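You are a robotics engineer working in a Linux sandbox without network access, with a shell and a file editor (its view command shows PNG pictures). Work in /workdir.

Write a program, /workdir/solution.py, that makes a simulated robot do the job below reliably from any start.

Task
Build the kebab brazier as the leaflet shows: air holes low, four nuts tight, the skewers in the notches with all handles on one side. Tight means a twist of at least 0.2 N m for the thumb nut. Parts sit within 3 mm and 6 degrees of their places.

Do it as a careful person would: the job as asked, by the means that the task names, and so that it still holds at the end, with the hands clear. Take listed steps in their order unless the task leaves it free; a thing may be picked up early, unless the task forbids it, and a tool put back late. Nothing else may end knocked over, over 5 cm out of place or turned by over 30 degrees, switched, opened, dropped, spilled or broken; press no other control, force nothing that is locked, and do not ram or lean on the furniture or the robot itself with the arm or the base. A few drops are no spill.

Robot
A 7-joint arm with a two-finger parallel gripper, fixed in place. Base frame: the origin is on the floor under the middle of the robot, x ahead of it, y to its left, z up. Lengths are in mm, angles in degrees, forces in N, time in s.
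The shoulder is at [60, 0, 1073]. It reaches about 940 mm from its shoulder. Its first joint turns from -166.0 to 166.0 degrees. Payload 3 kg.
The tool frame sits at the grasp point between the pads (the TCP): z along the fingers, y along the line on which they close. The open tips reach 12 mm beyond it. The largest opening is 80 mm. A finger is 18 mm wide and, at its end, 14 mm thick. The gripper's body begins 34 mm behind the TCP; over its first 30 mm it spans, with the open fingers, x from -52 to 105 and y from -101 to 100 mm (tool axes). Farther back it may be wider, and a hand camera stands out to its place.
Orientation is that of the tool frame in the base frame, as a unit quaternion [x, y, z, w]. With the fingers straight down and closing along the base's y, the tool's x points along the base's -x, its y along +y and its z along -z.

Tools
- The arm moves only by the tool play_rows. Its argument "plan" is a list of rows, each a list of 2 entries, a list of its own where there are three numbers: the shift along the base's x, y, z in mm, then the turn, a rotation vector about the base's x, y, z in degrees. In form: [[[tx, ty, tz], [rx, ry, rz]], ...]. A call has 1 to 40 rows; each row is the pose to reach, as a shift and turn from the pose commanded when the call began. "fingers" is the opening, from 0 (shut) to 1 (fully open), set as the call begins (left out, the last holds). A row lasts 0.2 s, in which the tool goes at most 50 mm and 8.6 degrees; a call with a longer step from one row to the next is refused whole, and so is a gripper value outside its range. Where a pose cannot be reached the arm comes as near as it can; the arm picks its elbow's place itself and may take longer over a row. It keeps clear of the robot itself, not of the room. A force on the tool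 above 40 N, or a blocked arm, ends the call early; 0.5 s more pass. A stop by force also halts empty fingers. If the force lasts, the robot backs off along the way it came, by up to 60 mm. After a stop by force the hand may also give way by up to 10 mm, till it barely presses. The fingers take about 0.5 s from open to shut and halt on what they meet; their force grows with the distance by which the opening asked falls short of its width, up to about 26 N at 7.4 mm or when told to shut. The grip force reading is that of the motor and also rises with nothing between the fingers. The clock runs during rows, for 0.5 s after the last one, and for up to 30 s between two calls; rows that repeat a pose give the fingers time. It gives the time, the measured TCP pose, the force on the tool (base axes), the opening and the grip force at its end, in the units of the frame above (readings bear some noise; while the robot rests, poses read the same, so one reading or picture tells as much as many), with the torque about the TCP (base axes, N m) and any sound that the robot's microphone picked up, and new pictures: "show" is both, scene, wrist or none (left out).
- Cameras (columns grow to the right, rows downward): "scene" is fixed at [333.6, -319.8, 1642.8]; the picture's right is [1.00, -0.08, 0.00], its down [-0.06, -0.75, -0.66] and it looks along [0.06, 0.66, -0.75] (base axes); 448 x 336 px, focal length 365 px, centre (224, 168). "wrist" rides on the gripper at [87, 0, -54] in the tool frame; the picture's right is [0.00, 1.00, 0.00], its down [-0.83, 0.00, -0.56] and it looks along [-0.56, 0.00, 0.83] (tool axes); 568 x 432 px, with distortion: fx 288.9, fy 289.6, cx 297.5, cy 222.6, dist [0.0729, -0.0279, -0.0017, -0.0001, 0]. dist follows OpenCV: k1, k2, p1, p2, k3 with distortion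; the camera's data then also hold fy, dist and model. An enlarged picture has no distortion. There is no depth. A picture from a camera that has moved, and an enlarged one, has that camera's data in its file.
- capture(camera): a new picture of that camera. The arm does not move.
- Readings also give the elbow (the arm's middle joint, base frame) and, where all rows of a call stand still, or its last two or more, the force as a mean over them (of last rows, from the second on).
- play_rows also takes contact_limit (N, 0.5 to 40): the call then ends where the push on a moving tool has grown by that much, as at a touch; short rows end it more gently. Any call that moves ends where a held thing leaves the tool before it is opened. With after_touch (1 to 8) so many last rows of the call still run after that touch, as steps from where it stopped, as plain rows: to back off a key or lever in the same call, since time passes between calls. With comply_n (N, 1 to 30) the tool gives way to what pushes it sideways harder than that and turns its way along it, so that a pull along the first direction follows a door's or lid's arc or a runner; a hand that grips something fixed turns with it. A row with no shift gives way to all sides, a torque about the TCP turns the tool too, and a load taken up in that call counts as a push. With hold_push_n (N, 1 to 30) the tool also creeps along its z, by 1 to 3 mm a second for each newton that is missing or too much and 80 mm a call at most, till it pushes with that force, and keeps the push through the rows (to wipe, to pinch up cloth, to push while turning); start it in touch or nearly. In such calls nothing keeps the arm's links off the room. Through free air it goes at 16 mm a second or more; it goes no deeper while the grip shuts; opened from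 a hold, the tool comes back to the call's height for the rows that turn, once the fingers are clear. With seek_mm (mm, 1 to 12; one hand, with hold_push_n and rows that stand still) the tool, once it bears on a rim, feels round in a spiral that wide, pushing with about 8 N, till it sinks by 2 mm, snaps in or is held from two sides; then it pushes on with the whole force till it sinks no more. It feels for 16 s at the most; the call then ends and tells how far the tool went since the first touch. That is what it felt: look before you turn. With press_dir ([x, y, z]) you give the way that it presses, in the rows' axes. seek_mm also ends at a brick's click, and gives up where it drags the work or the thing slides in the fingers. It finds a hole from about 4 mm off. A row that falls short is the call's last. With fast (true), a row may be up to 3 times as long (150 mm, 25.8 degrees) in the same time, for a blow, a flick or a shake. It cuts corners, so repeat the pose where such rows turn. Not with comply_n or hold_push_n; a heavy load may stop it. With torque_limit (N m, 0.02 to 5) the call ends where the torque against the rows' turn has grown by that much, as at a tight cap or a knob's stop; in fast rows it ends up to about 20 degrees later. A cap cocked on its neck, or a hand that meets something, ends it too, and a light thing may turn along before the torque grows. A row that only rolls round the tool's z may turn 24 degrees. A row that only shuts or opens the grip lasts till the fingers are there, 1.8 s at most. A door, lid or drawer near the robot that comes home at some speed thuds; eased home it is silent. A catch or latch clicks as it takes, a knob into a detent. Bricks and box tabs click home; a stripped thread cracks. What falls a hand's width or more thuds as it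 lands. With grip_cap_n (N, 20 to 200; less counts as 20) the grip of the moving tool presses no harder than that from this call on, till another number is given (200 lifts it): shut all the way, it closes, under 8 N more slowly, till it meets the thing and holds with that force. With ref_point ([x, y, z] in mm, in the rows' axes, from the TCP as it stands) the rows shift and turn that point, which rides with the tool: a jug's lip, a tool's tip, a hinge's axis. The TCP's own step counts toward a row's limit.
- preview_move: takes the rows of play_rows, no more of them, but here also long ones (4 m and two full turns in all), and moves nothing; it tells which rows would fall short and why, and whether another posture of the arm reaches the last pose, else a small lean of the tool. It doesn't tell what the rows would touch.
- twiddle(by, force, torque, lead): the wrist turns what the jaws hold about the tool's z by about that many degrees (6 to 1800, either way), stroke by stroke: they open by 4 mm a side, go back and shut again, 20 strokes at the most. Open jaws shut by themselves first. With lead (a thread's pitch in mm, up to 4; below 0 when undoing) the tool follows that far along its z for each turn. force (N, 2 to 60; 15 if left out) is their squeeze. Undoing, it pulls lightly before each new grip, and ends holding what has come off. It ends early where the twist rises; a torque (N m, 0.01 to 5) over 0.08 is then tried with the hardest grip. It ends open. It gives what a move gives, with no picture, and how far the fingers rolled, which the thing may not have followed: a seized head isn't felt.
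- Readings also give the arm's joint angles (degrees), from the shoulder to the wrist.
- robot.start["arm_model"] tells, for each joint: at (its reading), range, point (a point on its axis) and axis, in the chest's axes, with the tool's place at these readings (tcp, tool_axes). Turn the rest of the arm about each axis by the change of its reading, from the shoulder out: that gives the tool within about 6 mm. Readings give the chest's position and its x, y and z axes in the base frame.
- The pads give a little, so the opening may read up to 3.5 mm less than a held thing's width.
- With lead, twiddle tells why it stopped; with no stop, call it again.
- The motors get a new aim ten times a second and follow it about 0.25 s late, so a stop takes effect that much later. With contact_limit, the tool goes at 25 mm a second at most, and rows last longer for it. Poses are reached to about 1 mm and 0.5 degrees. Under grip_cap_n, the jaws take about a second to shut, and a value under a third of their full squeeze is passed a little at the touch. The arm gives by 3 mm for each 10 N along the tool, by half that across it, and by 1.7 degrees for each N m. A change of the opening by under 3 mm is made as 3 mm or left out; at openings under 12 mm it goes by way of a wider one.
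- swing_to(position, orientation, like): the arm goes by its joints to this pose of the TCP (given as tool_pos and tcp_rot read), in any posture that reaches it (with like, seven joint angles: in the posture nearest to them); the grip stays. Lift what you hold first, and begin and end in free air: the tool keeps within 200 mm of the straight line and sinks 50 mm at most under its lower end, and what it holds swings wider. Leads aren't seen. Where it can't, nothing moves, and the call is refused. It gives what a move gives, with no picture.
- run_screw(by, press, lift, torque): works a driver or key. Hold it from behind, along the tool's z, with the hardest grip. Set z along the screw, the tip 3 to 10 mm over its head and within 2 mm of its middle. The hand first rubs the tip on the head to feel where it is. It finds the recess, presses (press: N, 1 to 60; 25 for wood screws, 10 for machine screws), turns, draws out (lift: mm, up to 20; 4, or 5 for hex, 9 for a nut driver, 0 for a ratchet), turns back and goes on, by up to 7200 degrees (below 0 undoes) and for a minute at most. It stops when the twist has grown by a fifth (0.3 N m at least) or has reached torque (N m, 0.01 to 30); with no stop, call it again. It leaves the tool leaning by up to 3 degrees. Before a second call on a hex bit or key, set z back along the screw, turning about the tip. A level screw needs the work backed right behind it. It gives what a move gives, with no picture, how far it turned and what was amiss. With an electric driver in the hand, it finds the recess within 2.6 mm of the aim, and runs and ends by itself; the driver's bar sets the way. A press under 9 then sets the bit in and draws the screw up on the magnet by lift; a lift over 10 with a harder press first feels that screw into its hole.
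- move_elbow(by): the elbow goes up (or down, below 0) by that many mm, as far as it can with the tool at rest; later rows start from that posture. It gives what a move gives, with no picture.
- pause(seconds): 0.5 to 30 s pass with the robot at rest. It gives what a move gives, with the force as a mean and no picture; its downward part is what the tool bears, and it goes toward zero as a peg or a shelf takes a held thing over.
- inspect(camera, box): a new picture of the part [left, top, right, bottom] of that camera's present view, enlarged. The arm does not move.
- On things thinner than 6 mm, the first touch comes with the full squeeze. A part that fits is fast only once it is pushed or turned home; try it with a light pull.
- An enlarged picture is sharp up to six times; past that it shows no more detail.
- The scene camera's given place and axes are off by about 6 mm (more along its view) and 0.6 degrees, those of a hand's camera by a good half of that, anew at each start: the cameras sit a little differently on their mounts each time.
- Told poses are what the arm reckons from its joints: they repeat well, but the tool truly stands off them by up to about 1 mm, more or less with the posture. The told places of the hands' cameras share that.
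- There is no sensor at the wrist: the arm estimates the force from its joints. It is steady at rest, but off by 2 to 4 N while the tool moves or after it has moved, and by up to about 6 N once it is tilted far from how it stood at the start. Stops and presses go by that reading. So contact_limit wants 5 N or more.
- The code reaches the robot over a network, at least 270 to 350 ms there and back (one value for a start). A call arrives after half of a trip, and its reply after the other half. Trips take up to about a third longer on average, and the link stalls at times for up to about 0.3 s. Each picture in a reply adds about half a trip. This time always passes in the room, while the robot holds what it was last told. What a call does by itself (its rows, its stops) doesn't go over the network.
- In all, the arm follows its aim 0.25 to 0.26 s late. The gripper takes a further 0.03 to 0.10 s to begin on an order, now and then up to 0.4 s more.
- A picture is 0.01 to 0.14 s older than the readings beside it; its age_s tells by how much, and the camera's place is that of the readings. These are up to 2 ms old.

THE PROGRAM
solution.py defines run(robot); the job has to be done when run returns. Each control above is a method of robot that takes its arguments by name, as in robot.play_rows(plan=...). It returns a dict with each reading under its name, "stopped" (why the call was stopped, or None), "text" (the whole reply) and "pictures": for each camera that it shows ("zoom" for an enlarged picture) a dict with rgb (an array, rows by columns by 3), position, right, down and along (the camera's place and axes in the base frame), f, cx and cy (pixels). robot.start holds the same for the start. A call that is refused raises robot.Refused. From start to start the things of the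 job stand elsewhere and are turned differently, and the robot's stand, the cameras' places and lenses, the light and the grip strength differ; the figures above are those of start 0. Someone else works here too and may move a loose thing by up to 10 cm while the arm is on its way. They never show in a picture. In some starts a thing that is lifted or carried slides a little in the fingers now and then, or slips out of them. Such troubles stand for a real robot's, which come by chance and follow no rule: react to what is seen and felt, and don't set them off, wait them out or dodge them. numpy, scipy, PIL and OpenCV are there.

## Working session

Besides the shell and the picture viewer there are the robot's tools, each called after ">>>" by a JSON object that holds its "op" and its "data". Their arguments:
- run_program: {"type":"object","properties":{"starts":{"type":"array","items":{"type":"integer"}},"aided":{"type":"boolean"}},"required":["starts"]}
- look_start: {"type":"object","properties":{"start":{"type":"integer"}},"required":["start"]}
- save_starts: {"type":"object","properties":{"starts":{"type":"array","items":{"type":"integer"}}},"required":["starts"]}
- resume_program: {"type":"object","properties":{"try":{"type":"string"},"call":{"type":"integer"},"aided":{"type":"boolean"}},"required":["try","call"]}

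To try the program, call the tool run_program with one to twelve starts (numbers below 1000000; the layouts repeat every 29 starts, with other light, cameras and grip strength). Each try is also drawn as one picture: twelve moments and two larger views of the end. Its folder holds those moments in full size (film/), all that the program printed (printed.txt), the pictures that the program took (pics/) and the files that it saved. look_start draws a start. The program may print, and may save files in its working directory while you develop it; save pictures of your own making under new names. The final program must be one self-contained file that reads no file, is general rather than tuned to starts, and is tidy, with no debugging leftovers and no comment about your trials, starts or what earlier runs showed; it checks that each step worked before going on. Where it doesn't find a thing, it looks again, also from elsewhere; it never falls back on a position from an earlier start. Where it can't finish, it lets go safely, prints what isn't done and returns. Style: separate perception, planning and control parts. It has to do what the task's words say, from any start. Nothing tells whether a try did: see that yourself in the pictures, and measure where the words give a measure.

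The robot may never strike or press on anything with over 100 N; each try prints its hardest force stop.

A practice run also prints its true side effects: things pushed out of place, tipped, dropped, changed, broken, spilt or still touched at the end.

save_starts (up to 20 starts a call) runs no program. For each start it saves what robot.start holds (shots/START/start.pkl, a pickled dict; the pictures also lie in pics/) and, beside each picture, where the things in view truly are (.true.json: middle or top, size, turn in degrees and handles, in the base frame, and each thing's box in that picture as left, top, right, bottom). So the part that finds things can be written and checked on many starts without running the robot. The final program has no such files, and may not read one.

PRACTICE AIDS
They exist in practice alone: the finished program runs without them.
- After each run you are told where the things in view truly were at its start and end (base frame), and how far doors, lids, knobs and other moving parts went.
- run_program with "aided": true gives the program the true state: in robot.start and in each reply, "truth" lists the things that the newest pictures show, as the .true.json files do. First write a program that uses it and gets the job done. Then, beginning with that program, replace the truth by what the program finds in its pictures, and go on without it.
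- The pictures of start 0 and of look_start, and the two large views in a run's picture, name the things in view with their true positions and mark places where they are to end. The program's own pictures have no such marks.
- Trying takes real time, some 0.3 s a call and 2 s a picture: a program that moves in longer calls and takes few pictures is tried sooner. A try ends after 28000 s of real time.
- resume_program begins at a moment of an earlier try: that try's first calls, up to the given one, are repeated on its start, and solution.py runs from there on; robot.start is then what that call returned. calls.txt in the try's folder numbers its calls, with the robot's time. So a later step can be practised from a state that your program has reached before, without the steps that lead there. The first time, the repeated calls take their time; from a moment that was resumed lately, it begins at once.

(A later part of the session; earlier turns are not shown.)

```bash
cd /workdir && cat src/50_kinematics.py src/55_grips.py; sed -n 1,200p src/60_planner.py
```

```text
# ----------------------------------------------------------------------------
# Planning: the arm's kinematics
# ----------------------------------------------------------------------------

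class Kinematics:
    """Forward and inverse kinematics, with the elbow kept up unless the wrist needs it aside."""

    STRETCH_MARGIN = 4.0
    JOINT_MARGIN = np.array([10.0, 8.0, 10.0, 6.0, 10.0, 8.0, 8.0])
    SWIVELS = (0, 30, -30, 60, -60)

    def __init__(self, start):
        model = start["arm_model"]
        chest = pose(start["chest position"], np.array(start["chest axes"], float).T)
        self.rest = np.array(model["at"], float)
        self.limits = np.array(model["range"], float)
        self.points = transform(chest, model["point"])
        self.axes = unit(np.array(model["axis"], float) @ chest[:3, :3].T)
        self.tool = chest @ pose(model["tcp"], Rotation.from_matrix(np.array(model["tool_axes"]).T).as_matrix())
        self.shoulder = self.points[1]
        self.span = np.linalg.norm(self.points[3] - self.points[1]) + np.linalg.norm(self.points[5] - self.points[3])
        wrist = transform(inverse(self.tool), self.points[5])
        self.wrist_back, self.wrist_aside = -wrist[2], np.hypot(wrist[0], wrist[1])

    def chain(self, joints):
        """The tool's pose and each joint's point and axis."""
        frame, points, axes = np.eye(4), [], []
        for point, axis, change in zip(self.points, self.axes, joints - self.rest):
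            points.append(frame[:3, :3] @ point + frame[:3, 3])
            axes.append(frame[:3, :3] @ axis)
            link = turn(*(axis * change))
            link[:3, 3] = point - link[:3, :3] @ point
            frame = frame @ link
        return frame @ self.tool, np.array(points), np.array(axes)

    def forward(self, joints):
        return self.chain(joints)[0]

    def way(self, start, end, step):
        """The tool's poses as the joints go evenly from one posture to another, by at most step degrees."""
        return [self.forward(start + share * (end - start))
                for share in spaced(0, 1, step / max(np.abs(end - start).max(), step))]

    def slack(self, tool):
        """How many mm of the arm's length are to spare at a pose."""
        shoulder = transform(inverse(tool), self.shoulder)
        aside = np.hypot(shoulder[0], shoulder[1]) - self.wrist_aside
        return self.span - self.STRETCH_MARGIN - np.hypot(aside, shoulder[2] + self.wrist_back)

    def azimuth(self, point):
        return bearing(point - self.shoulder)

    def radius(self, point):
        return float(np.linalg.norm((point - self.shoulder)[:2]))

    def leeway(self, joints):
        """How many degrees each joint may still turn."""
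        return np.minimum(joints - self.limits[:, 0], self.limits[:, 1] - joints)

    def solve(self, tool):
        """Joint angles for a pose, or None if it is out of reach or too near a joint's end."""
        if self.slack(tool) < 0:
            return None
        azimuth = self.azimuth(transform(tool, (0, 0, -self.wrist_back)))
        plain = np.array([azimuth, 25.0, 0.0, 105.0, 0.0, 55.0, azimuth - bearing(np.cross(UP, tool[:3, 1])) + 180])
        for swivel in self.SWIVELS:
            joints = self.converge(tool, plain, swivel)
            if joints is None or np.all(self.leeway(joints) > self.JOINT_MARGIN):
                return joints
            plain = plain if swivel else joints
        return None

    def converge(self, tool, joints, swivel):
        for _ in range(40):
            frame, points, axes = self.chain(joints)
            error = np.r_[tool[:3, 3] - frame[:3, 3], 5 * rotation_between(frame, tool), swivel - joints[2]]
            if np.linalg.norm(error) < 0.3:
                middle = self.limits[6].mean()
                return np.r_[joints[:6], middle + wrap(joints[6] - middle)]
            jacobian = np.vstack([np.radians(np.cross(axes, frame[:3, 3] - points)).T, 5 * axes.T, np.eye(7)[2]])
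            step = np.linalg.solve(jacobian.T @ jacobian + 0.002 * np.eye(7), jacobian.T @ error)
            joints = joints + step * min(1.0, 25 / np.abs(step).max())
        return None
# ----------------------------------------------------------------------------
# Planning: the ways to take each thing, and the ways to set it down short of its seat
# ----------------------------------------------------------------------------

Grip = namedtuple("Grip", "tool width cost exact sink")
PITCHES = (0, 6, -6, 13, -13, 21, -21, 32, 45)
FINE_PITCHES = (*PITCHES, 17, -17, 26, -26, 38)
TURNING_PITCHES = (0, 10, -10, 20, -20, -26, 30, -35, 38, 45, -45)


def grips(width, spots, pitches=PITCHES, rolls=(0,), yaws=(0,), exact=True):
    """Grips in a thing's own frame: at each spot (x, height of the fingertips, cost) with each lean of the tool.

    Only an exact grip serves to put the thing in its seat; the others serve to set it aside.
    """
    found = []
    for (x, tips, cost), pitch, roll, yaw in product(spots, pitches, rolls, yaws):
        tool = downward((x, 0, 0), yaw, pitch, roll)
        rise = tips - transform(tool, box(both(9), [0], [12]))[:, 2].min()
        found.append(Grip(shift(z=rise) @ tool, width, cost + abs(pitch) / 5 + abs(roll) / 2, exact, 0.0))
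    return found


def turning_grips(lying, width, spots, sink=0.0):
    """Grips on a thing that lies otherwise than it should; the hand goes on by sink if it touches nothing."""
    return [grip._replace(tool=inverse(lying) @ grip.tool, cost=10 + grip.cost / 2, sink=sink)
            for grip in grips(width, spots, TURNING_PITCHES, yaws=(0, 180), exact=False)]


def plate_grips(kind, spots, high):
    flat, overturned = kind.resting(turn(x=90)), kind.resting(turn(x=180))
    return (grips(3, spots, PITCHES[:7]) + grips(3, [spots[0], high], (32, -32, 45, -45), exact=False)
            + turning_grips(flat, 60, [(0, -4, 0)]) + turning_grips(flat, 60, [(0, 0.7, 8)], sink=2.5)
            + turning_grips(overturned, 3, [(0, 44, 0)]))


GRIPS = {POST: grips(22, [(0, 42, 0), (0, 45, 4)], FINE_PITCHES)
         + grips(22, [(0, 48, 12)], FINE_PITCHES, exact=False)
         + grips(31, [(0, 42, 14), (0, 46, 18)], FINE_PITCHES, yaws=(22, -22, 45), exact=False)
         + turning_grips(POST.resting(turn(y=90)), 22, [(14, 3, 0), (0, 3, 4), (20, 8, 6), (-18, 6, 12)])
         + turning_grips(POST.resting(turn(y=180)), 22, [(0, 42, 0)]),
         LONG_PLATE: plate_grips(LONG_PLATE, [(27, 42, 0), (36, 42, 3)], (0, 42, 3)),
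         SHORT_PLATE: plate_grips(SHORT_PLATE, [(0, 44, 0)], (24, 44, 3)),
         GRATE: grips(8, [(0, 35, 0)]) + grips(8, [(0, 41, 8)], exact=False),
         RAIL: grips(6, [(0, 8, 0)]) + grips(6, [(19, 9, 12), (-19, 9, 12)], exact=False)
         + turning_grips(shift(0, 3, 11) @ turn(x=90), 6, [(0, 16, 0)]),
         NUT: grips(26, [(0, 14, 0)], [0]) + grips(26, [(0, 14, 0)], FINE_PITCHES[1:], exact=False)
         + turning_grips(NUT.resting(turn(y=90)), 26, [(6, 4, 0), (6, 8, 4)])
         + turning_grips(NUT.resting(turn(y=180)), 26, [(0, 1.5, 0), (0, 5, 8)]),
         SKEWER: grips(16, [(-70, -6, 0), (-90, -6, 5), (-105, -6, 10)], PITCHES, (0, 10, -10, 20, -20), (0, 180))
         + grips(5, [(5, -6, 10), (-35, -5, 13), (45, -6, 13), (5, -4.5, 14), (45, -3.2, 20)], PITCHES, (0,), (0, 180))}
TOW_GRIPS = grips(3, [(0, 26, 0)], [0]) + grips(3, [(0, 38, 2), (30, 38, 8)], PITCHES[:5])

Halt = namedtuple("Halt", "rank site release rest")
TABLE, SLOT, WALLS = "table", "slot of the rack", "top of the walls"


def halt(kind, rank, release, rest=None, site=TABLE):
    """Let go in one attitude, a thing comes to rest in another; rank is how many more halts it may need."""
    return Halt(rank, site, kind.resting(release), kind.resting(release if rest is None else rest))


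HALTS = {POST: [halt(POST, 0, turn()), halt(POST, 1, turn(y=90))],
         GRATE: [halt(GRATE, 0, turn())],
         RAIL: [halt(RAIL, 0, turn()), halt(RAIL, 0, turn(x=50), turn(), WALLS), halt(RAIL, 1, turn(x=90))],
         NUT: [halt(NUT, 0, turn()), halt(NUT, 0, turn(y=15), turn()),
               *[halt(NUT, 1, turn(y=tilt), turn(y=73)) for tilt in (73, 90, 108)], halt(NUT, 2, turn(y=180))],
         SKEWER: [halt(SKEWER, 0, SKEWER.stances[0])],
         **{kind: [halt(kind, 0, turn(), site=SLOT), halt(kind, 1, turn(y=90), site=SLOT), halt(kind, 2, turn(x=90))]
            for kind in PLATES}}
# ----------------------------------------------------------------------------
# Planning: which thing to take, how, and by what way
# ----------------------------------------------------------------------------

Hold = namedtuple("Hold", "frame tool opening cost")
Plan = namedtuple("Plan", "action thing grip pick place outcome cost")
SEAT, PARK, TURN, TOW, TIGHTEN = "seat", "park", "turn", "tow", "tighten"
APPROACH = 40.0


def first(options):
    return next(filter(None, options), None)


def backed(tool, length):
    """Where the hand comes from on its way to a grip: from above, or along its fingers if it leans far over."""
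    back = UP if lean_of(tool) < 47 else -tool[:3, 2]
    return pose(length * unit(back - (back @ tool[:3, 1]) * tool[:3, 1])) @ tool


def is_under(lower, upper):
    return np.linalg.norm((upper - lower)[:2, 3]) < 2


class Obstacles:
    """The table and the things on it."""

    HORIZON = 15.0

    def __init__(self, scene, *without):
        self.clouds = [np.ascontiguousarray(thing.skin.T) for thing in scene.things if thing not in without]
        self.lows = np.array([cloud.min(1) for cloud in self.clouds]) - self.HORIZON
        self.highs = np.array([cloud.max(1) for cloud in self.clouds]) + self.HORIZON
        self.table = scene.table

    def gap(self, solid, with_table=True):
        corners = np.vstack(solid.corners())
        low, high = corners.min(0), corners.max(0)
        gaps = [self.HORIZON, low[2] - self.table if with_table else np.inf]
        for index in np.flatnonzero(np.all((self.lows < high) & (self.highs > low), axis=1)):
            cloud = self.clouds[index]
            near = np.all((cloud > low[:, None] - self.HORIZON) & (cloud < high[:, None] + self.HORIZON), axis=0)
            gaps.append(solid.gap(cloud[:, near]))
        return min(gaps)


class Planner:
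    CRUISE = 135.0
    HANDLING = 6.0
    AWKWARD = 20.0
    TOW_LIMIT = 40.0
    PICK_SLACKS = (20.0, 15.0, 10.0)
    RELEASE_SLACKS = (13.0, 9.0)

    def __init__(self, kinematics, scene):
        self.kinematics = kinematics
        self.scene = scene

    def aloft(self, tool, load=NOTHING):
        """The pose straight over another in which hand and load clear all that stands on the table."""
        solid = (HAND_BODY + finger_solid(40) + load).at(tool)
        return shift(z=self.scene.table + max(self.CRUISE, self.scene.top + 15) - lowest(solid)) @ tool

    def is_handy(self, tool):
        """Whether a pose is worth trying at all."""
        return (lean_of(tool) < 92 and roll_of(tool) < 42 and self.kinematics.slack(tool) > 0
                and lowest(HAND_BODY.at(tool)) > self.scene.table + 3)

    def strain(self, tool):
        """How near a pose takes the arm to its limits; None if beyond them."""
        joints = self.kinematics.solve(tool)
        if joints is None:
            return None
        return (3 * ramp(self.kinematics.leeway(joints), 3 * Kinematics.JOINT_MARGIN, 0).sum() + abs(joints[2]) / 15
                + 5 * ramp(self.kinematics.slack(tool), 15, 0))

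    def try_hold(self, kind, frame, grip, obstacles, slacks):
        """The hand on a thing that lies at a pose, if it gets there and away again."""
        tool = frame @ grip.tool
        if not self.is_handy(tool):
            return None
        ready = backed(tool, APPROACH)
        body = obstacles.gap(Solid.union(HAND_BODY.at(each) for each in (tool, backed(tool, 25), shift(z=60) @ ready)))
        if body < 3:
            return None
        way = [tool, backed(tool, 25), shift(z=30) @ ready]
        gaps = {slack: obstacles.gap(Solid.union(finger_solid(grip.width + slack).at(each) for each in way))
                for slack in slacks}
        slack = max(slacks, key=lambda each: min(gaps[each], each / 2) + each / 100)
        if gaps[slack] < 0.5 - grip.sink:
            return None
        load = kind.solid.at(inverse(grip.tool))
        tops = [self.aloft(each, load) for each in ([tool] if is_under(tool, ready) else [tool, ready])]
        body = min(body, *(obstacles.gap(HAND_BODY.at(top)) for top in tops))
        strains = [self.strain(each) for each in [tool] + tops] if body >= 3 else [None]
        if None in strains:
            return None
        cost = (max(strains) + 12 * ramp(body, 11, 3) ** 2 + 12 * ramp(gaps[slack], 4.5, 0.5) ** 2
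                + 6 * ramp(lean_of(tool), 47, 90) + roll_of(tool) / 10)
        return Hold(frame, tool, grip.width + slack, cost)

    def hold(self, kind, frame, grip, obstacles, slacks, leans=(0,)):
        """The best hold on any of a thing's twins; a plate may lean a little in its slot."""
        best = None
        for lean, twin in product(leans, kind.twins(frame)):
            if best is None or best.cost > max(abs(lean), 0.5):
                hold = self.try_hold(kind, twin @ turn(x=lean), grip, obstacles, slacks)
                if hold is not None and (best is None or hold.cost + abs(lean) < best.cost):
                    best = hold._replace(cost=hold.cost + abs(lean))
        return best

    def pick(self, thing, grip, obstacles):
        """The best hold on a thing as it lies. The jaws square up a rail on its side, and a skewer by its blade."""
        frame, roll = thing.pose, np.degrees(np.arctan2(thing.pose[2, 1], thing.pose[2, 2]))
        if thing.kind is RAIL and abs(roll) > 90:
            frame = frame @ about((0, 7 * np.sign(roll), 3), turn(x=90 * np.sign(roll) - roll))
        slotted = thing.carrier is not None and thing.carrier.kind is RACK and tilt_of(frame) < 12
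        hold = self.hold(thing.kind, frame, grip, obstacles, self.PICK_SLACKS, (0, 2.5, -2.5, 5, -5) if slotted else (0,))
        doubt = (8 * sum(grip is failed for failed in thing.failed_grips)
                 + 30 * (thing.kind is SKEWER and thing.fallen and grip.width > 10))
        return hold and hold._replace(cost=hold.cost + doubt)

    def direct(self, thing):
        """The best way to take a thing straight to a free seat, or None."""
        around, rest, best = Obstacles(self.scene), Obstacles(self.scene, thing), None
        seats = self.free_seats(thing.kind, [other for other in self.scene.loose(thing.kind) if other is not thing])
        for grip in sorted(GRIPS[thing.kind], key=lambda each: each.cost):
            if best is not None and grip.cost + 2 >= best.cost:
                break
            pick = self.pick(thing, grip, around) if grip.exact else None
            for rank, seat in enumerate(seats if pick else ()):
                cost = grip.cost + pick.cost + 5 * rank
                if best is None or cost < best.cost:
                    place = self.hold(thing.kind, seat, grip, rest, self.RELEASE_SLACKS)
                    if place is not None and (best is None or cost + place.cost < best.cost):
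                        outcome = Thing(thing.kind, place.frame, self.scene.base)
                        best = Plan(SEAT, thing, grip, pick, place, outcome, cost + place.cost)
        return best

    def free_seats(self, kind, waiting=()):
        """The seats that are still empty, those farthest from the waiting things first."""
        return sorted(self.scene.vacant(kind),
                      key=lambda seat: -min((distance(seat, thing.pose) for thing in waiting), default=0))

    def slack_nuts(self):
        return [nut for nut in self.scene.of_kind(NUT) if nut.carrier is self.scene.base and not nut.tight]

    def is_open(self, step):
        return bool(self.scene.vacant(step) or step is NUT and self.slack_nuts())

    def next_move(self, step):
        """The next thing to do toward a step, or None if the arm can get at none of its things."""
        begun = len(self.scene.vacant(step)) < len(SEATS[step])
        return (first(map(self.tightening, self.slack_nuts())) or self.tidying(step)
                or not begun and (self.clearing(step) or self.towing(step)) or self.seating(step)
                or first(map(self.aside, self.scene.loose(step))) or self.towing(step) or self.unblocking(step))

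    def seating(self, step):
        """What to put in next: an easy thing, and one near the base before the work is in its way."""
        return min(filter(None, map(self.direct, self.scene.loose(step))), default=None,
                   key=lambda plan: plan.cost + 50 * self.is_covered(plan.thing)
                   + distance(plan.thing.pose, self.scene.base.pose) / 25)

    def tightening(self, nut):
        hold = self.hold(NUT, nut.pose, GRIPS[NUT][0], Obstacles(self.scene, nut), self.RELEASE_SLACKS)
        return hold and Plan(TIGHTEN, nut, GRIPS[NUT][0], hold, hold, nut, hold.cost)

    def tidying(self, step):
        """A way to take up what has fallen: a thing of this step, or any that lies on the work."""
        strays = [thing for thing in self.scene.loose(*STEPS)
                  if thing.fallen and thing.kind is step or self.scene.is_over_base(thing)]
        return first(thing.kind is step and self.direct(thing) or self.aside(thing) for thing in strays)

    def unblocking(self, step):
        """A way to set aside what keeps the hand from a thing of a step."""
        return first(self.aside(other) for thing, other in product(self.scene.loose(step), self.scene.loose(*STEPS))
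                     if other is not thing and other.solid.gap(thing.skin.T) < 110
                     and self.supposing([other]).prospect(thing) < np.inf)

    def supposing(self, gone=(), added=()):
        return Planner(self.kinematics, self.scene.supposing(gone, added))

    def at_step(self, kind):
        """A planner for the time when the steps before one are done."""
        earlier = STEPS[:STEPS.index(kind)]
        return self.supposing(self.scene.loose(*earlier), [Thing(each, seat, self.scene.base) for each in earlier
                                                           for seat in self.free_seats(each)])

    def outlook(self, thing):
        """What it will cost to take a thing straight to its seat, as the last of its step."""
        others = [other for other in self.scene.loose(thing.kind) if other is not thing]
        seated = [Thing(thing.kind, seat, self.scene.base) for seat in self.free_seats(thing.kind, [thing])[:len(others)]]
        plan = self.at_step(thing.kind).supposing(others, seated).direct(thing)
        return np.inf if plan is None else plan.cost

    def prospect(self, thing, rank=np.inf):
        """The same, with halts below a rank on the way if need be."""
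        cost = self.outlook(thing)
        plan = self.aside(thing, rank) if cost == np.inf and (thing.fallen or thing.carrier is None) else None
        return cost if plan is None else plan.cost + self.HANDLING
```

```bash
cd /workdir && sed -n 201,400p src/60_planner.py; cat src/70_arm.py src/75_survey.py
```

```text
    def clearing(self, step):
        """A way to set aside a thing that the work of a step would hem in, or None."""
        later = STEPS[STEPS.index(step) + 1:]
        for thing in self.scene.loose(*later):
            if thing.carrier is None and self.scene.base.solid.gap(thing.skin.T) < 130:
                cost = self.outlook(thing)
                now = self.aside(thing) if cost > self.AWKWARD else None
                if now is not None and now.cost + self.HANDLING < cost:
                    then = self.at_step(later[0]).aside(thing)
                    if then is None or then.cost > now.cost + 4:
                        return now
        return None

    def berths(self, thing, stance, count=14):
        """Some free spots on the table for a thing in a stance, the roomiest first."""
        cell, ground = 4.0, self.scene.ground
        origin = ground.min(0) - 10 * cell
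        inside = np.zeros(((ground.max(0) - origin) / cell + 10).astype(int)[::-1], np.uint8)
        cv2.fillConvexPoly(inside, np.int32((ground - origin) / cell), 1)
        free = np.ones_like(inside)
        taken = np.int32((np.hstack(Obstacles(self.scene, thing).clouds)[:2].T - origin) / cell)
        taken = taken[np.all((taken >= 0) & (taken < inside.shape[::-1]), axis=1)]
        free[taken[:, 1], taken[:, 0]] = 0
        room = cv2.distanceTransform(free, cv2.DIST_L2, 3) * cell * inside
        spots = np.argwhere(room[::3, ::3] > 15)[:, ::-1] * 3 * cell + origin
        spots = np.c_[spots, np.full(len(spots), self.scene.table)]
        away = np.linalg.norm((spots - self.scene.base.centre)[:, :2], axis=1)
        radii = np.linalg.norm((spots - self.kinematics.shoulder)[:, :2], axis=1)
        appeal = 40 * ramp(away, 120, 240) - np.maximum(np.abs(radii - 590) - 110, 0)
        footprint = spread_out(transform(stance, thing.kind.skin), 30)
        yaws = np.arange(0, 360 / min(thing.kind.folds, 4) if tilt_of(stance) < 1 else 360, 22.5)
        rooms = np.array([sample(room, (spots[:, None] + transform(turn(z=yaw), footprint) - np.r_[origin, 0])[..., :2]
                                 / cell).min(1) for yaw in yaws])
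        merit = np.where(rooms > 14, np.minimum(rooms, 60) + appeal, -np.inf)
        for _ in range(count):
            way, spot = np.unravel_index(merit.argmax(), merit.shape)
            if np.isinf(merit[way, spot]):
                return
            yield level_pose(*spots[spot], yaws[way])
            merit[np.ix_(np.abs(wrap(yaws - yaws[way])) < 50, np.linalg.norm(spots - spots[spot], axis=1) < 50)] = -np.inf

    def sites(self, thing, stop):
        """The spots for a halt, the most promising first."""
        if stop.site is TABLE:
            return self.berths(thing, stop.release)
        if stop.site is WALLS:
            bearers = [self.scene.base] + [each for each in self.scene.of_kind(*PLATES) if each.carrier is self.scene.base]
            spots = [level_pose(0, y, FLOOR + 60, yaw) for y, yaw in product((0, 12, -12), (0, 180)) if len(bearers) > 4]
        else:
            room = (RACK.size[0] - np.ptp(transform(stop.release, thing.kind.skin)[:, 0])) / 2 - 5
            bearers = [self.scene.rack]
            spots = [level_pose(x, SLOT_PITCH * slot, SLOT_FLOOR, yaw)
                     for x, slot, yaw in product(spaced(-room, room, 45) if room > 5 else [0], (-1, 0, 1), (0, 180))]
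        others = Obstacles(self.scene, thing, *bearers)
        spots = [spot for spot in (bearers[0].pose @ spot for spot in spots)
                 if others.gap(thing.kind.solid.at(spot @ stop.release), with_table=False) > 6]
        return sorted(spots, key=lambda spot: self.kinematics.radius(spot[:3, 3]))

    def aside(self, thing, rank=np.inf):
        """A way to set a thing down, turned over if need be, that brings it nearer to its seat; or None."""
        around = Obstacles(self.scene)
        picks = [(grip, self.pick(thing, grip, around)) for grip in GRIPS[thing.kind]]
        picks = sorted(((grip, pick) for grip, pick in picks if pick), key=lambda entry: entry[0].cost + entry[1].cost)
        return first(self.halting(thing, picks, stop) for stop in HALTS[thing.kind] if picks and stop.rank < rank)

    def halting(self, thing, picks, stop):
        """The best way to one kind of halt with one of some picks, or None."""
        kind, rest, best = thing.kind, Obstacles(self.scene, thing), None
        plain = stop is HALTS[kind][0] and stop.site is TABLE
        for spot in self.sites(thing, stop):
            usable = [(grip, pick) for grip, pick in picks
                      if any(self.is_handy(twin @ grip.tool) for twin in kind.twins(spot @ stop.release))][:12]
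            places = [(grip, pick, self.hold(kind, spot @ stop.release, grip, rest, self.RELEASE_SLACKS))
                      for grip, pick in usable]
            ways = [(grip.cost + pick.cost + place.cost, grip, pick, place) for grip, pick, place in places if place]
            cost, grip, pick, place = min(ways, default=(np.inf, None, None, None), key=lambda way: way[0])
            if cost < (np.inf if best is None else best.cost):
                outcome = Thing(kind, place.frame if plain else spot @ stop.rest,
                                self.scene.rack if stop.site is SLOT else None)
                outcome.fallen = not plain
                onward = self.supposing([thing], [outcome]).prospect(outcome, stop.rank)
                if cost + onward < (np.inf if best is None else best.cost):
                    best = Plan(PARK if plain else TURN, thing, grip, pick, place, outcome, cost + onward)
                    if cost + onward < usable[0][0].cost + usable[0][1].cost + (6 if plain else 20 + 30 * stop.rank):
                        break
        return best

    def towing(self, step):
        """A way to draw the rack nearer by one of its plates, if it stands too far or in the way; or None."""
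        rack = self.scene.rack
        plates = [plate for plate in self.scene.riders(rack) if tilt_of(plate.pose) < 12]
        wanted = [thing for thing in self.scene.loose(step)
                  if rack.solid.gap(thing.skin.T) < 100 and self.prospect(thing) > (25 if thing in plates else 60)]
        if not wanted:
            return None
        limit = self.TOW_LIMIT - distance(rack.pose, rack.home)
        inward = -rack.pose[:3, 1] * np.sign(rack.pose[:3, 1] @ (rack.centre - self.kinematics.shoulder))
        around, rest = Obstacles(self.scene), Obstacles(self.scene, rack, *plates)
        firm = Obstacles(self.scene, rack, *plates, *self.scene.loose(GRATE, RAIL))
        picks = [(plate, grip, self.pick(plate, grip, around)) for plate, grip in product(plates, TOW_GRIPS)]
        plans = []
        for length in np.arange(10, limit + 1, 5):
            pull = pose(inward * length)
            if firm.gap(rack.solid.at(pull), with_table=False) < 3:
                break
            moved = Thing(RACK, pull @ rack.pose)
            riders = {plate: Thing(plate.kind, pull @ plate.pose, moved) for plate in plates}
            planner = self.supposing([rack, *plates], [moved, *riders.values()])
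            onward = max(planner.prospect(riders.get(thing, thing)) for thing in wanted)
            onward += length / 5 + 8 * (rest.gap(rack.solid.at(pull), with_table=False) < 3)
            for plate, grip, pick in picks if onward < np.inf else ():
                place = pick and self.try_hold(plate.kind, pull @ pick.frame, grip, rest, self.RELEASE_SLACKS)
                if place:
                    lever = abs((plate.centre - rack.centre) @ rack.pose[:3, 0])
                    plans.append(Plan(TOW, plate, grip, pick, place, riders[plate],
                                      grip.cost + pick.cost + onward + lever / 3))
        return min(plans, default=None, key=lambda plan: plan.cost)

    def is_covered(self, thing):
        """Whether another thing lies over it."""
        over = Solid.union(thing.solid.grown(-2).at(shift(z=height)) for height in (12, 24, 36))
        return any(over.contains(other.skin).any() for other in self.scene.things
                   if other is not thing and other.kind not in (BASE, RACK, REST, LEAFLET)
                   and np.linalg.norm(other.centre - thing.centre) < 250)

    def route(self, joints, goal, load, opening):
        """The stops of a way through free air."""
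        hand, obstacles = HAND_BODY + finger_solid(opening) + load, Obstacles(self.scene)
        start = self.kinematics.forward(joints)
        needed = min(10.0, obstacles.gap(hand.at(start)) - 2, obstacles.gap(hand.at(goal)) - 2)

        def is_free(stops):
            postures = [joints] + [self.kinematics.solve(stop) for stop in stops]
            if any(posture is None for posture in postures):
                return False
            return all(obstacles.gap(hand.at(tool)) >= needed for before, after in zip(postures, postures[1:])
                       for tool in self.kinematics.way(before, after, 5))

        def drawn_in(tool, rise):
            inward = max(self.kinematics.radius(tool[:3, 3]) - 580, 0) * heading(self.kinematics.azimuth(tool[:3, 3]))
            return pose(rise * UP - inward) @ tool

        for stops in ([goal], [drawn_in(goal, 40), goal], [drawn_in(start, 40), goal],
                      *[[drawn_in(start, rise), drawn_in(goal, rise), goal] for rise in (40, 110, 190)]):
            if is_free(stops):
                return stops
        raise Setback("there is no free way for the arm")
# ----------------------------------------------------------------------------
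# Control: the arm and the gripper
# ----------------------------------------------------------------------------

class Arm:
    """Moves to absolute poses and keeps the latest readings."""

    FULL_OPENING = 80.0
    ROW_TIME = 0.2
    MOST_ROWS = 40

    def __init__(self, robot):
        self.robot = robot
        self.kinematics = Kinematics(robot.start)
        self.read(robot.start)
        self.aim = self.pose.copy()

    def read(self, reply):
        self.pose = pose(reply["tool_pos"], Rotation.from_quat(reply["tcp_rot"]).as_matrix())
        self.joints = np.array(reply["joint angles"], float)
        self.opening = reply["opening"]
        self.stopped = reply.get("stopped")

    def order(self, control, aim, **arguments):
        try:
            self.read(control(**arguments))
        except self.robot.Refused as refusal:
            raise Setback(f"the robot refused a move: {refusal}") from refusal
        self.aim = self.pose.copy() if self.stopped or aim is None else aim.copy()

    def swing(self, tool):
        """Go by the joints to a pose; row by row along the same way if the robot finds none."""
        joints = self.kinematics.solve(tool)
        try:
            self.order(self.robot.swing_to, tool, position=tool[:3, 3].tolist(), like=joints.tolist(),
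                       orientation=Rotation.from_matrix(tool[:3, :3]).as_quat().tolist())
        except Setback:
            self.trace(self.kinematics.way(self.joints, joints, 2.5)[1:] + [tool])
        if not self.stopped:
            self.order(self.robot.pause, tool, seconds=0.5)

    def play(self, poses, opening=None, **options):
        if opening is not None:
            options["fingers"] = float(np.clip(opening / self.FULL_OPENING, 0, 1))
        plan = [[(row[:3, 3] - self.aim[:3, 3]).tolist(), rotation_between(self.aim, row).tolist()] for row in poses]
        self.order(self.robot.play_rows, poses[-1], plan=plan, **options)

    def trace(self, poses):
        for first in range(0, len(poses), self.MOST_ROWS):
            self.play(poses[first:first + self.MOST_ROWS])
            if self.stopped:
                break

    def slide(self, tool, speed=120.0, **options):
        """Go straight to a pose, easing in and out."""
        rows = max(distance(self.aim, tool) / (speed * self.ROW_TIME), angle(self.aim, tool) / 5.0, 1.0)
        rows = min(int(np.ceil(rows)), self.MOST_ROWS - 1)
        shares = 0.5 - 0.5 * np.cos(np.pi * np.arange(1, rows + 1) / rows)
        self.play([blend(self.aim, tool, share) for share in shares] + [tool], **options)

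    def set_opening(self, width):
        """A stop by force halts the fingers too, so they are told again."""
        for _ in range(3):
            self.play([self.aim] * 4, opening=width)
            if not self.stopped:
                break

    def feel(self, width):
        """Bear down on a rim and feel round for the way in."""
        self.play([self.aim] * 3, hold_push_n=8, seek_mm=width, press_dir=[0, 0, -1])
        self.aim = self.pose.copy()

    def twiddle(self, **arguments):
        self.order(self.robot.twiddle, None, **arguments)


class Eye:
    """The camera on the hand."""

    def __init__(self, robot, arm):
        self.robot = robot
        self.arm = arm
        self.lens = View(robot.start["pictures"]["wrist"])
        self.mount = inverse(arm.pose) @ self.lens.told
        self.correction = np.eye(4)
        self.balance = np.ones(3)

    def shoot(self, part=None):
        """A picture, or an enlarged part of it, placed by the tool's own reading."""
        if part is None:
            picture = self.robot.capture(camera="wrist")["pictures"]["wrist"]
        else:
            picture = self.robot.inspect(camera="wrist", box=part)["pictures"]["zoom"]
        return Shot(dict(picture, position=(self.arm.pose @ self.mount)[:3, 3]), self.arm.pose, self.arm.opening)

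    def view(self, shot):
        return View(shot.picture, self.correction, self.balance, finger_solid(shot.opening).at(shot.tool))

    def look(self):
        return self.view(self.shoot())

    def look_closely(self, points, margin=40):
        """A view that is enlarged round some points."""
        whole = self.lens.size
        pixels = self.lens.pixels(transform(inverse(self.arm.pose @ self.mount @ self.correction), points))
        pixels = np.clip(pixels, margin, whole - margin)
        share = np.max((np.ptp(pixels, axis=0) + 2 * margin) / whole)
        if share > 0.85:
            return self.look()
        first = np.clip((pixels.min(0) + pixels.max(0) - whole * share) / 2, 0, whole * (1 - share))
        return self.view(self.shoot(np.r_[first, first + whole * share].astype(int).tolist()))
# ----------------------------------------------------------------------------
# Control: the first look over the table
# ----------------------------------------------------------------------------

Station = namedtuple("Station", "aside radius yaw pitch")
FIRST_STATIONS = [[Station(aside, 600, 180, 17) for aside in group]
                  for group in ((20, 0, -20), (-45, 45), (70, -70), (-95, 95))]
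MAIN_STATIONS = [Station(-46, 610, 180, 17), Station(-20, 480, 180, 25), Station(20, 480, 180, 25),
                 Station(44, 600, 180, 17), Station(24, 720, 335, 22), Station(-24, 720, 335, 22)]
SPARE_STATIONS = [Station(-55, 720, 300, 22), Station(-55, 460, 180, 25), Station(0, 440, 180, 28),
                  Station(55, 460, 180, 25), Station(50, 720, 300, 22), Station(0, 720, 335, 22)]


class Surveyor:
    """Looks the table over, calibrates the hand's camera and builds the scene."""

    HEIGHT = 330.0

    def __init__(self, robot, arm, eye):
        self.robot = robot
        self.arm = arm
        self.eye = eye
        self.kinematics = arm.kinematics

    def visit(self, tools):
        shots = []
        for tool in tools:
            if self.kinematics.solve(tool) is not None:
                self.arm.swing(tool)
                shots.append(self.eye.shoot())
        return shots

    def station_poses(self, stations, centre):
        middle = self.kinematics.azimuth(centre)
        foot = np.r_[self.kinematics.shoulder[:2], centre[2] + self.HEIGHT]
        return [downward(foot + radius * heading(middle + aside), middle + aside + yaw, pitch)
                for aside, radius, yaw, pitch in stations]

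    def seek_base(self):
        centre = work_centre(self.robot.start["pictures"]["scene"])
        if centre is None:
            centre = np.r_[self.arm.pose[:2, 3], np.mean(TABLE_HEIGHTS)]
        shots = []
        for stations in FIRST_STATIONS:
            shots += self.visit(self.station_poses(stations, np.r_[centre[:2], self.kinematics.shoulder[2] - self.HEIGHT]))
            self.eye.balance = table_balance([shot.picture for shot in shots], centre)
            pads = pad_view(shots, self.eye.balance)
            self.eye.correction = inverse(pads.told) @ pads.pose
            base = find_base([self.eye.view(shot) for shot in shots], centre)
            if base is not None:
                return shots, base
        raise Setback("the base is nowhere to be seen")

    def survey(self):
        if self.arm.opening < Arm.FULL_OPENING - 2:
            self.arm.set_opening(Arm.FULL_OPENING)
        shots, base = self.seek_base()
        centre = base[:3, 3]
        azimuth = self.kinematics.azimuth(centre)
        shots += self.visit(self.station_poses(MAIN_STATIONS, centre))
        shots += self.visit([downward(centre + (0, 0, 255) + 20 * heading(azimuth + yaw), azimuth + yaw, 14)
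                             for yaw in (345, 270, 180, 95)])
        self.eye.balance = table_balance([shot.picture for shot in shots], centre)
        views = [self.eye.view(shot) for shot in shots]
        self.eye.correction, base = calibrate(views, pad_view(shots, self.eye.balance), shots[0], base)
        scene = Scene(max(BASE.twins(base), key=lambda twin: twin[:3, 1] @ heading(azimuth)))
        scene.take_stock(views)
        if scene.missing():
            shots = self.visit(self.station_poses(SPARE_STATIONS, centre))
            scene.take_stock(views + [self.eye.view(shot) for shot in shots])
        return scene
```

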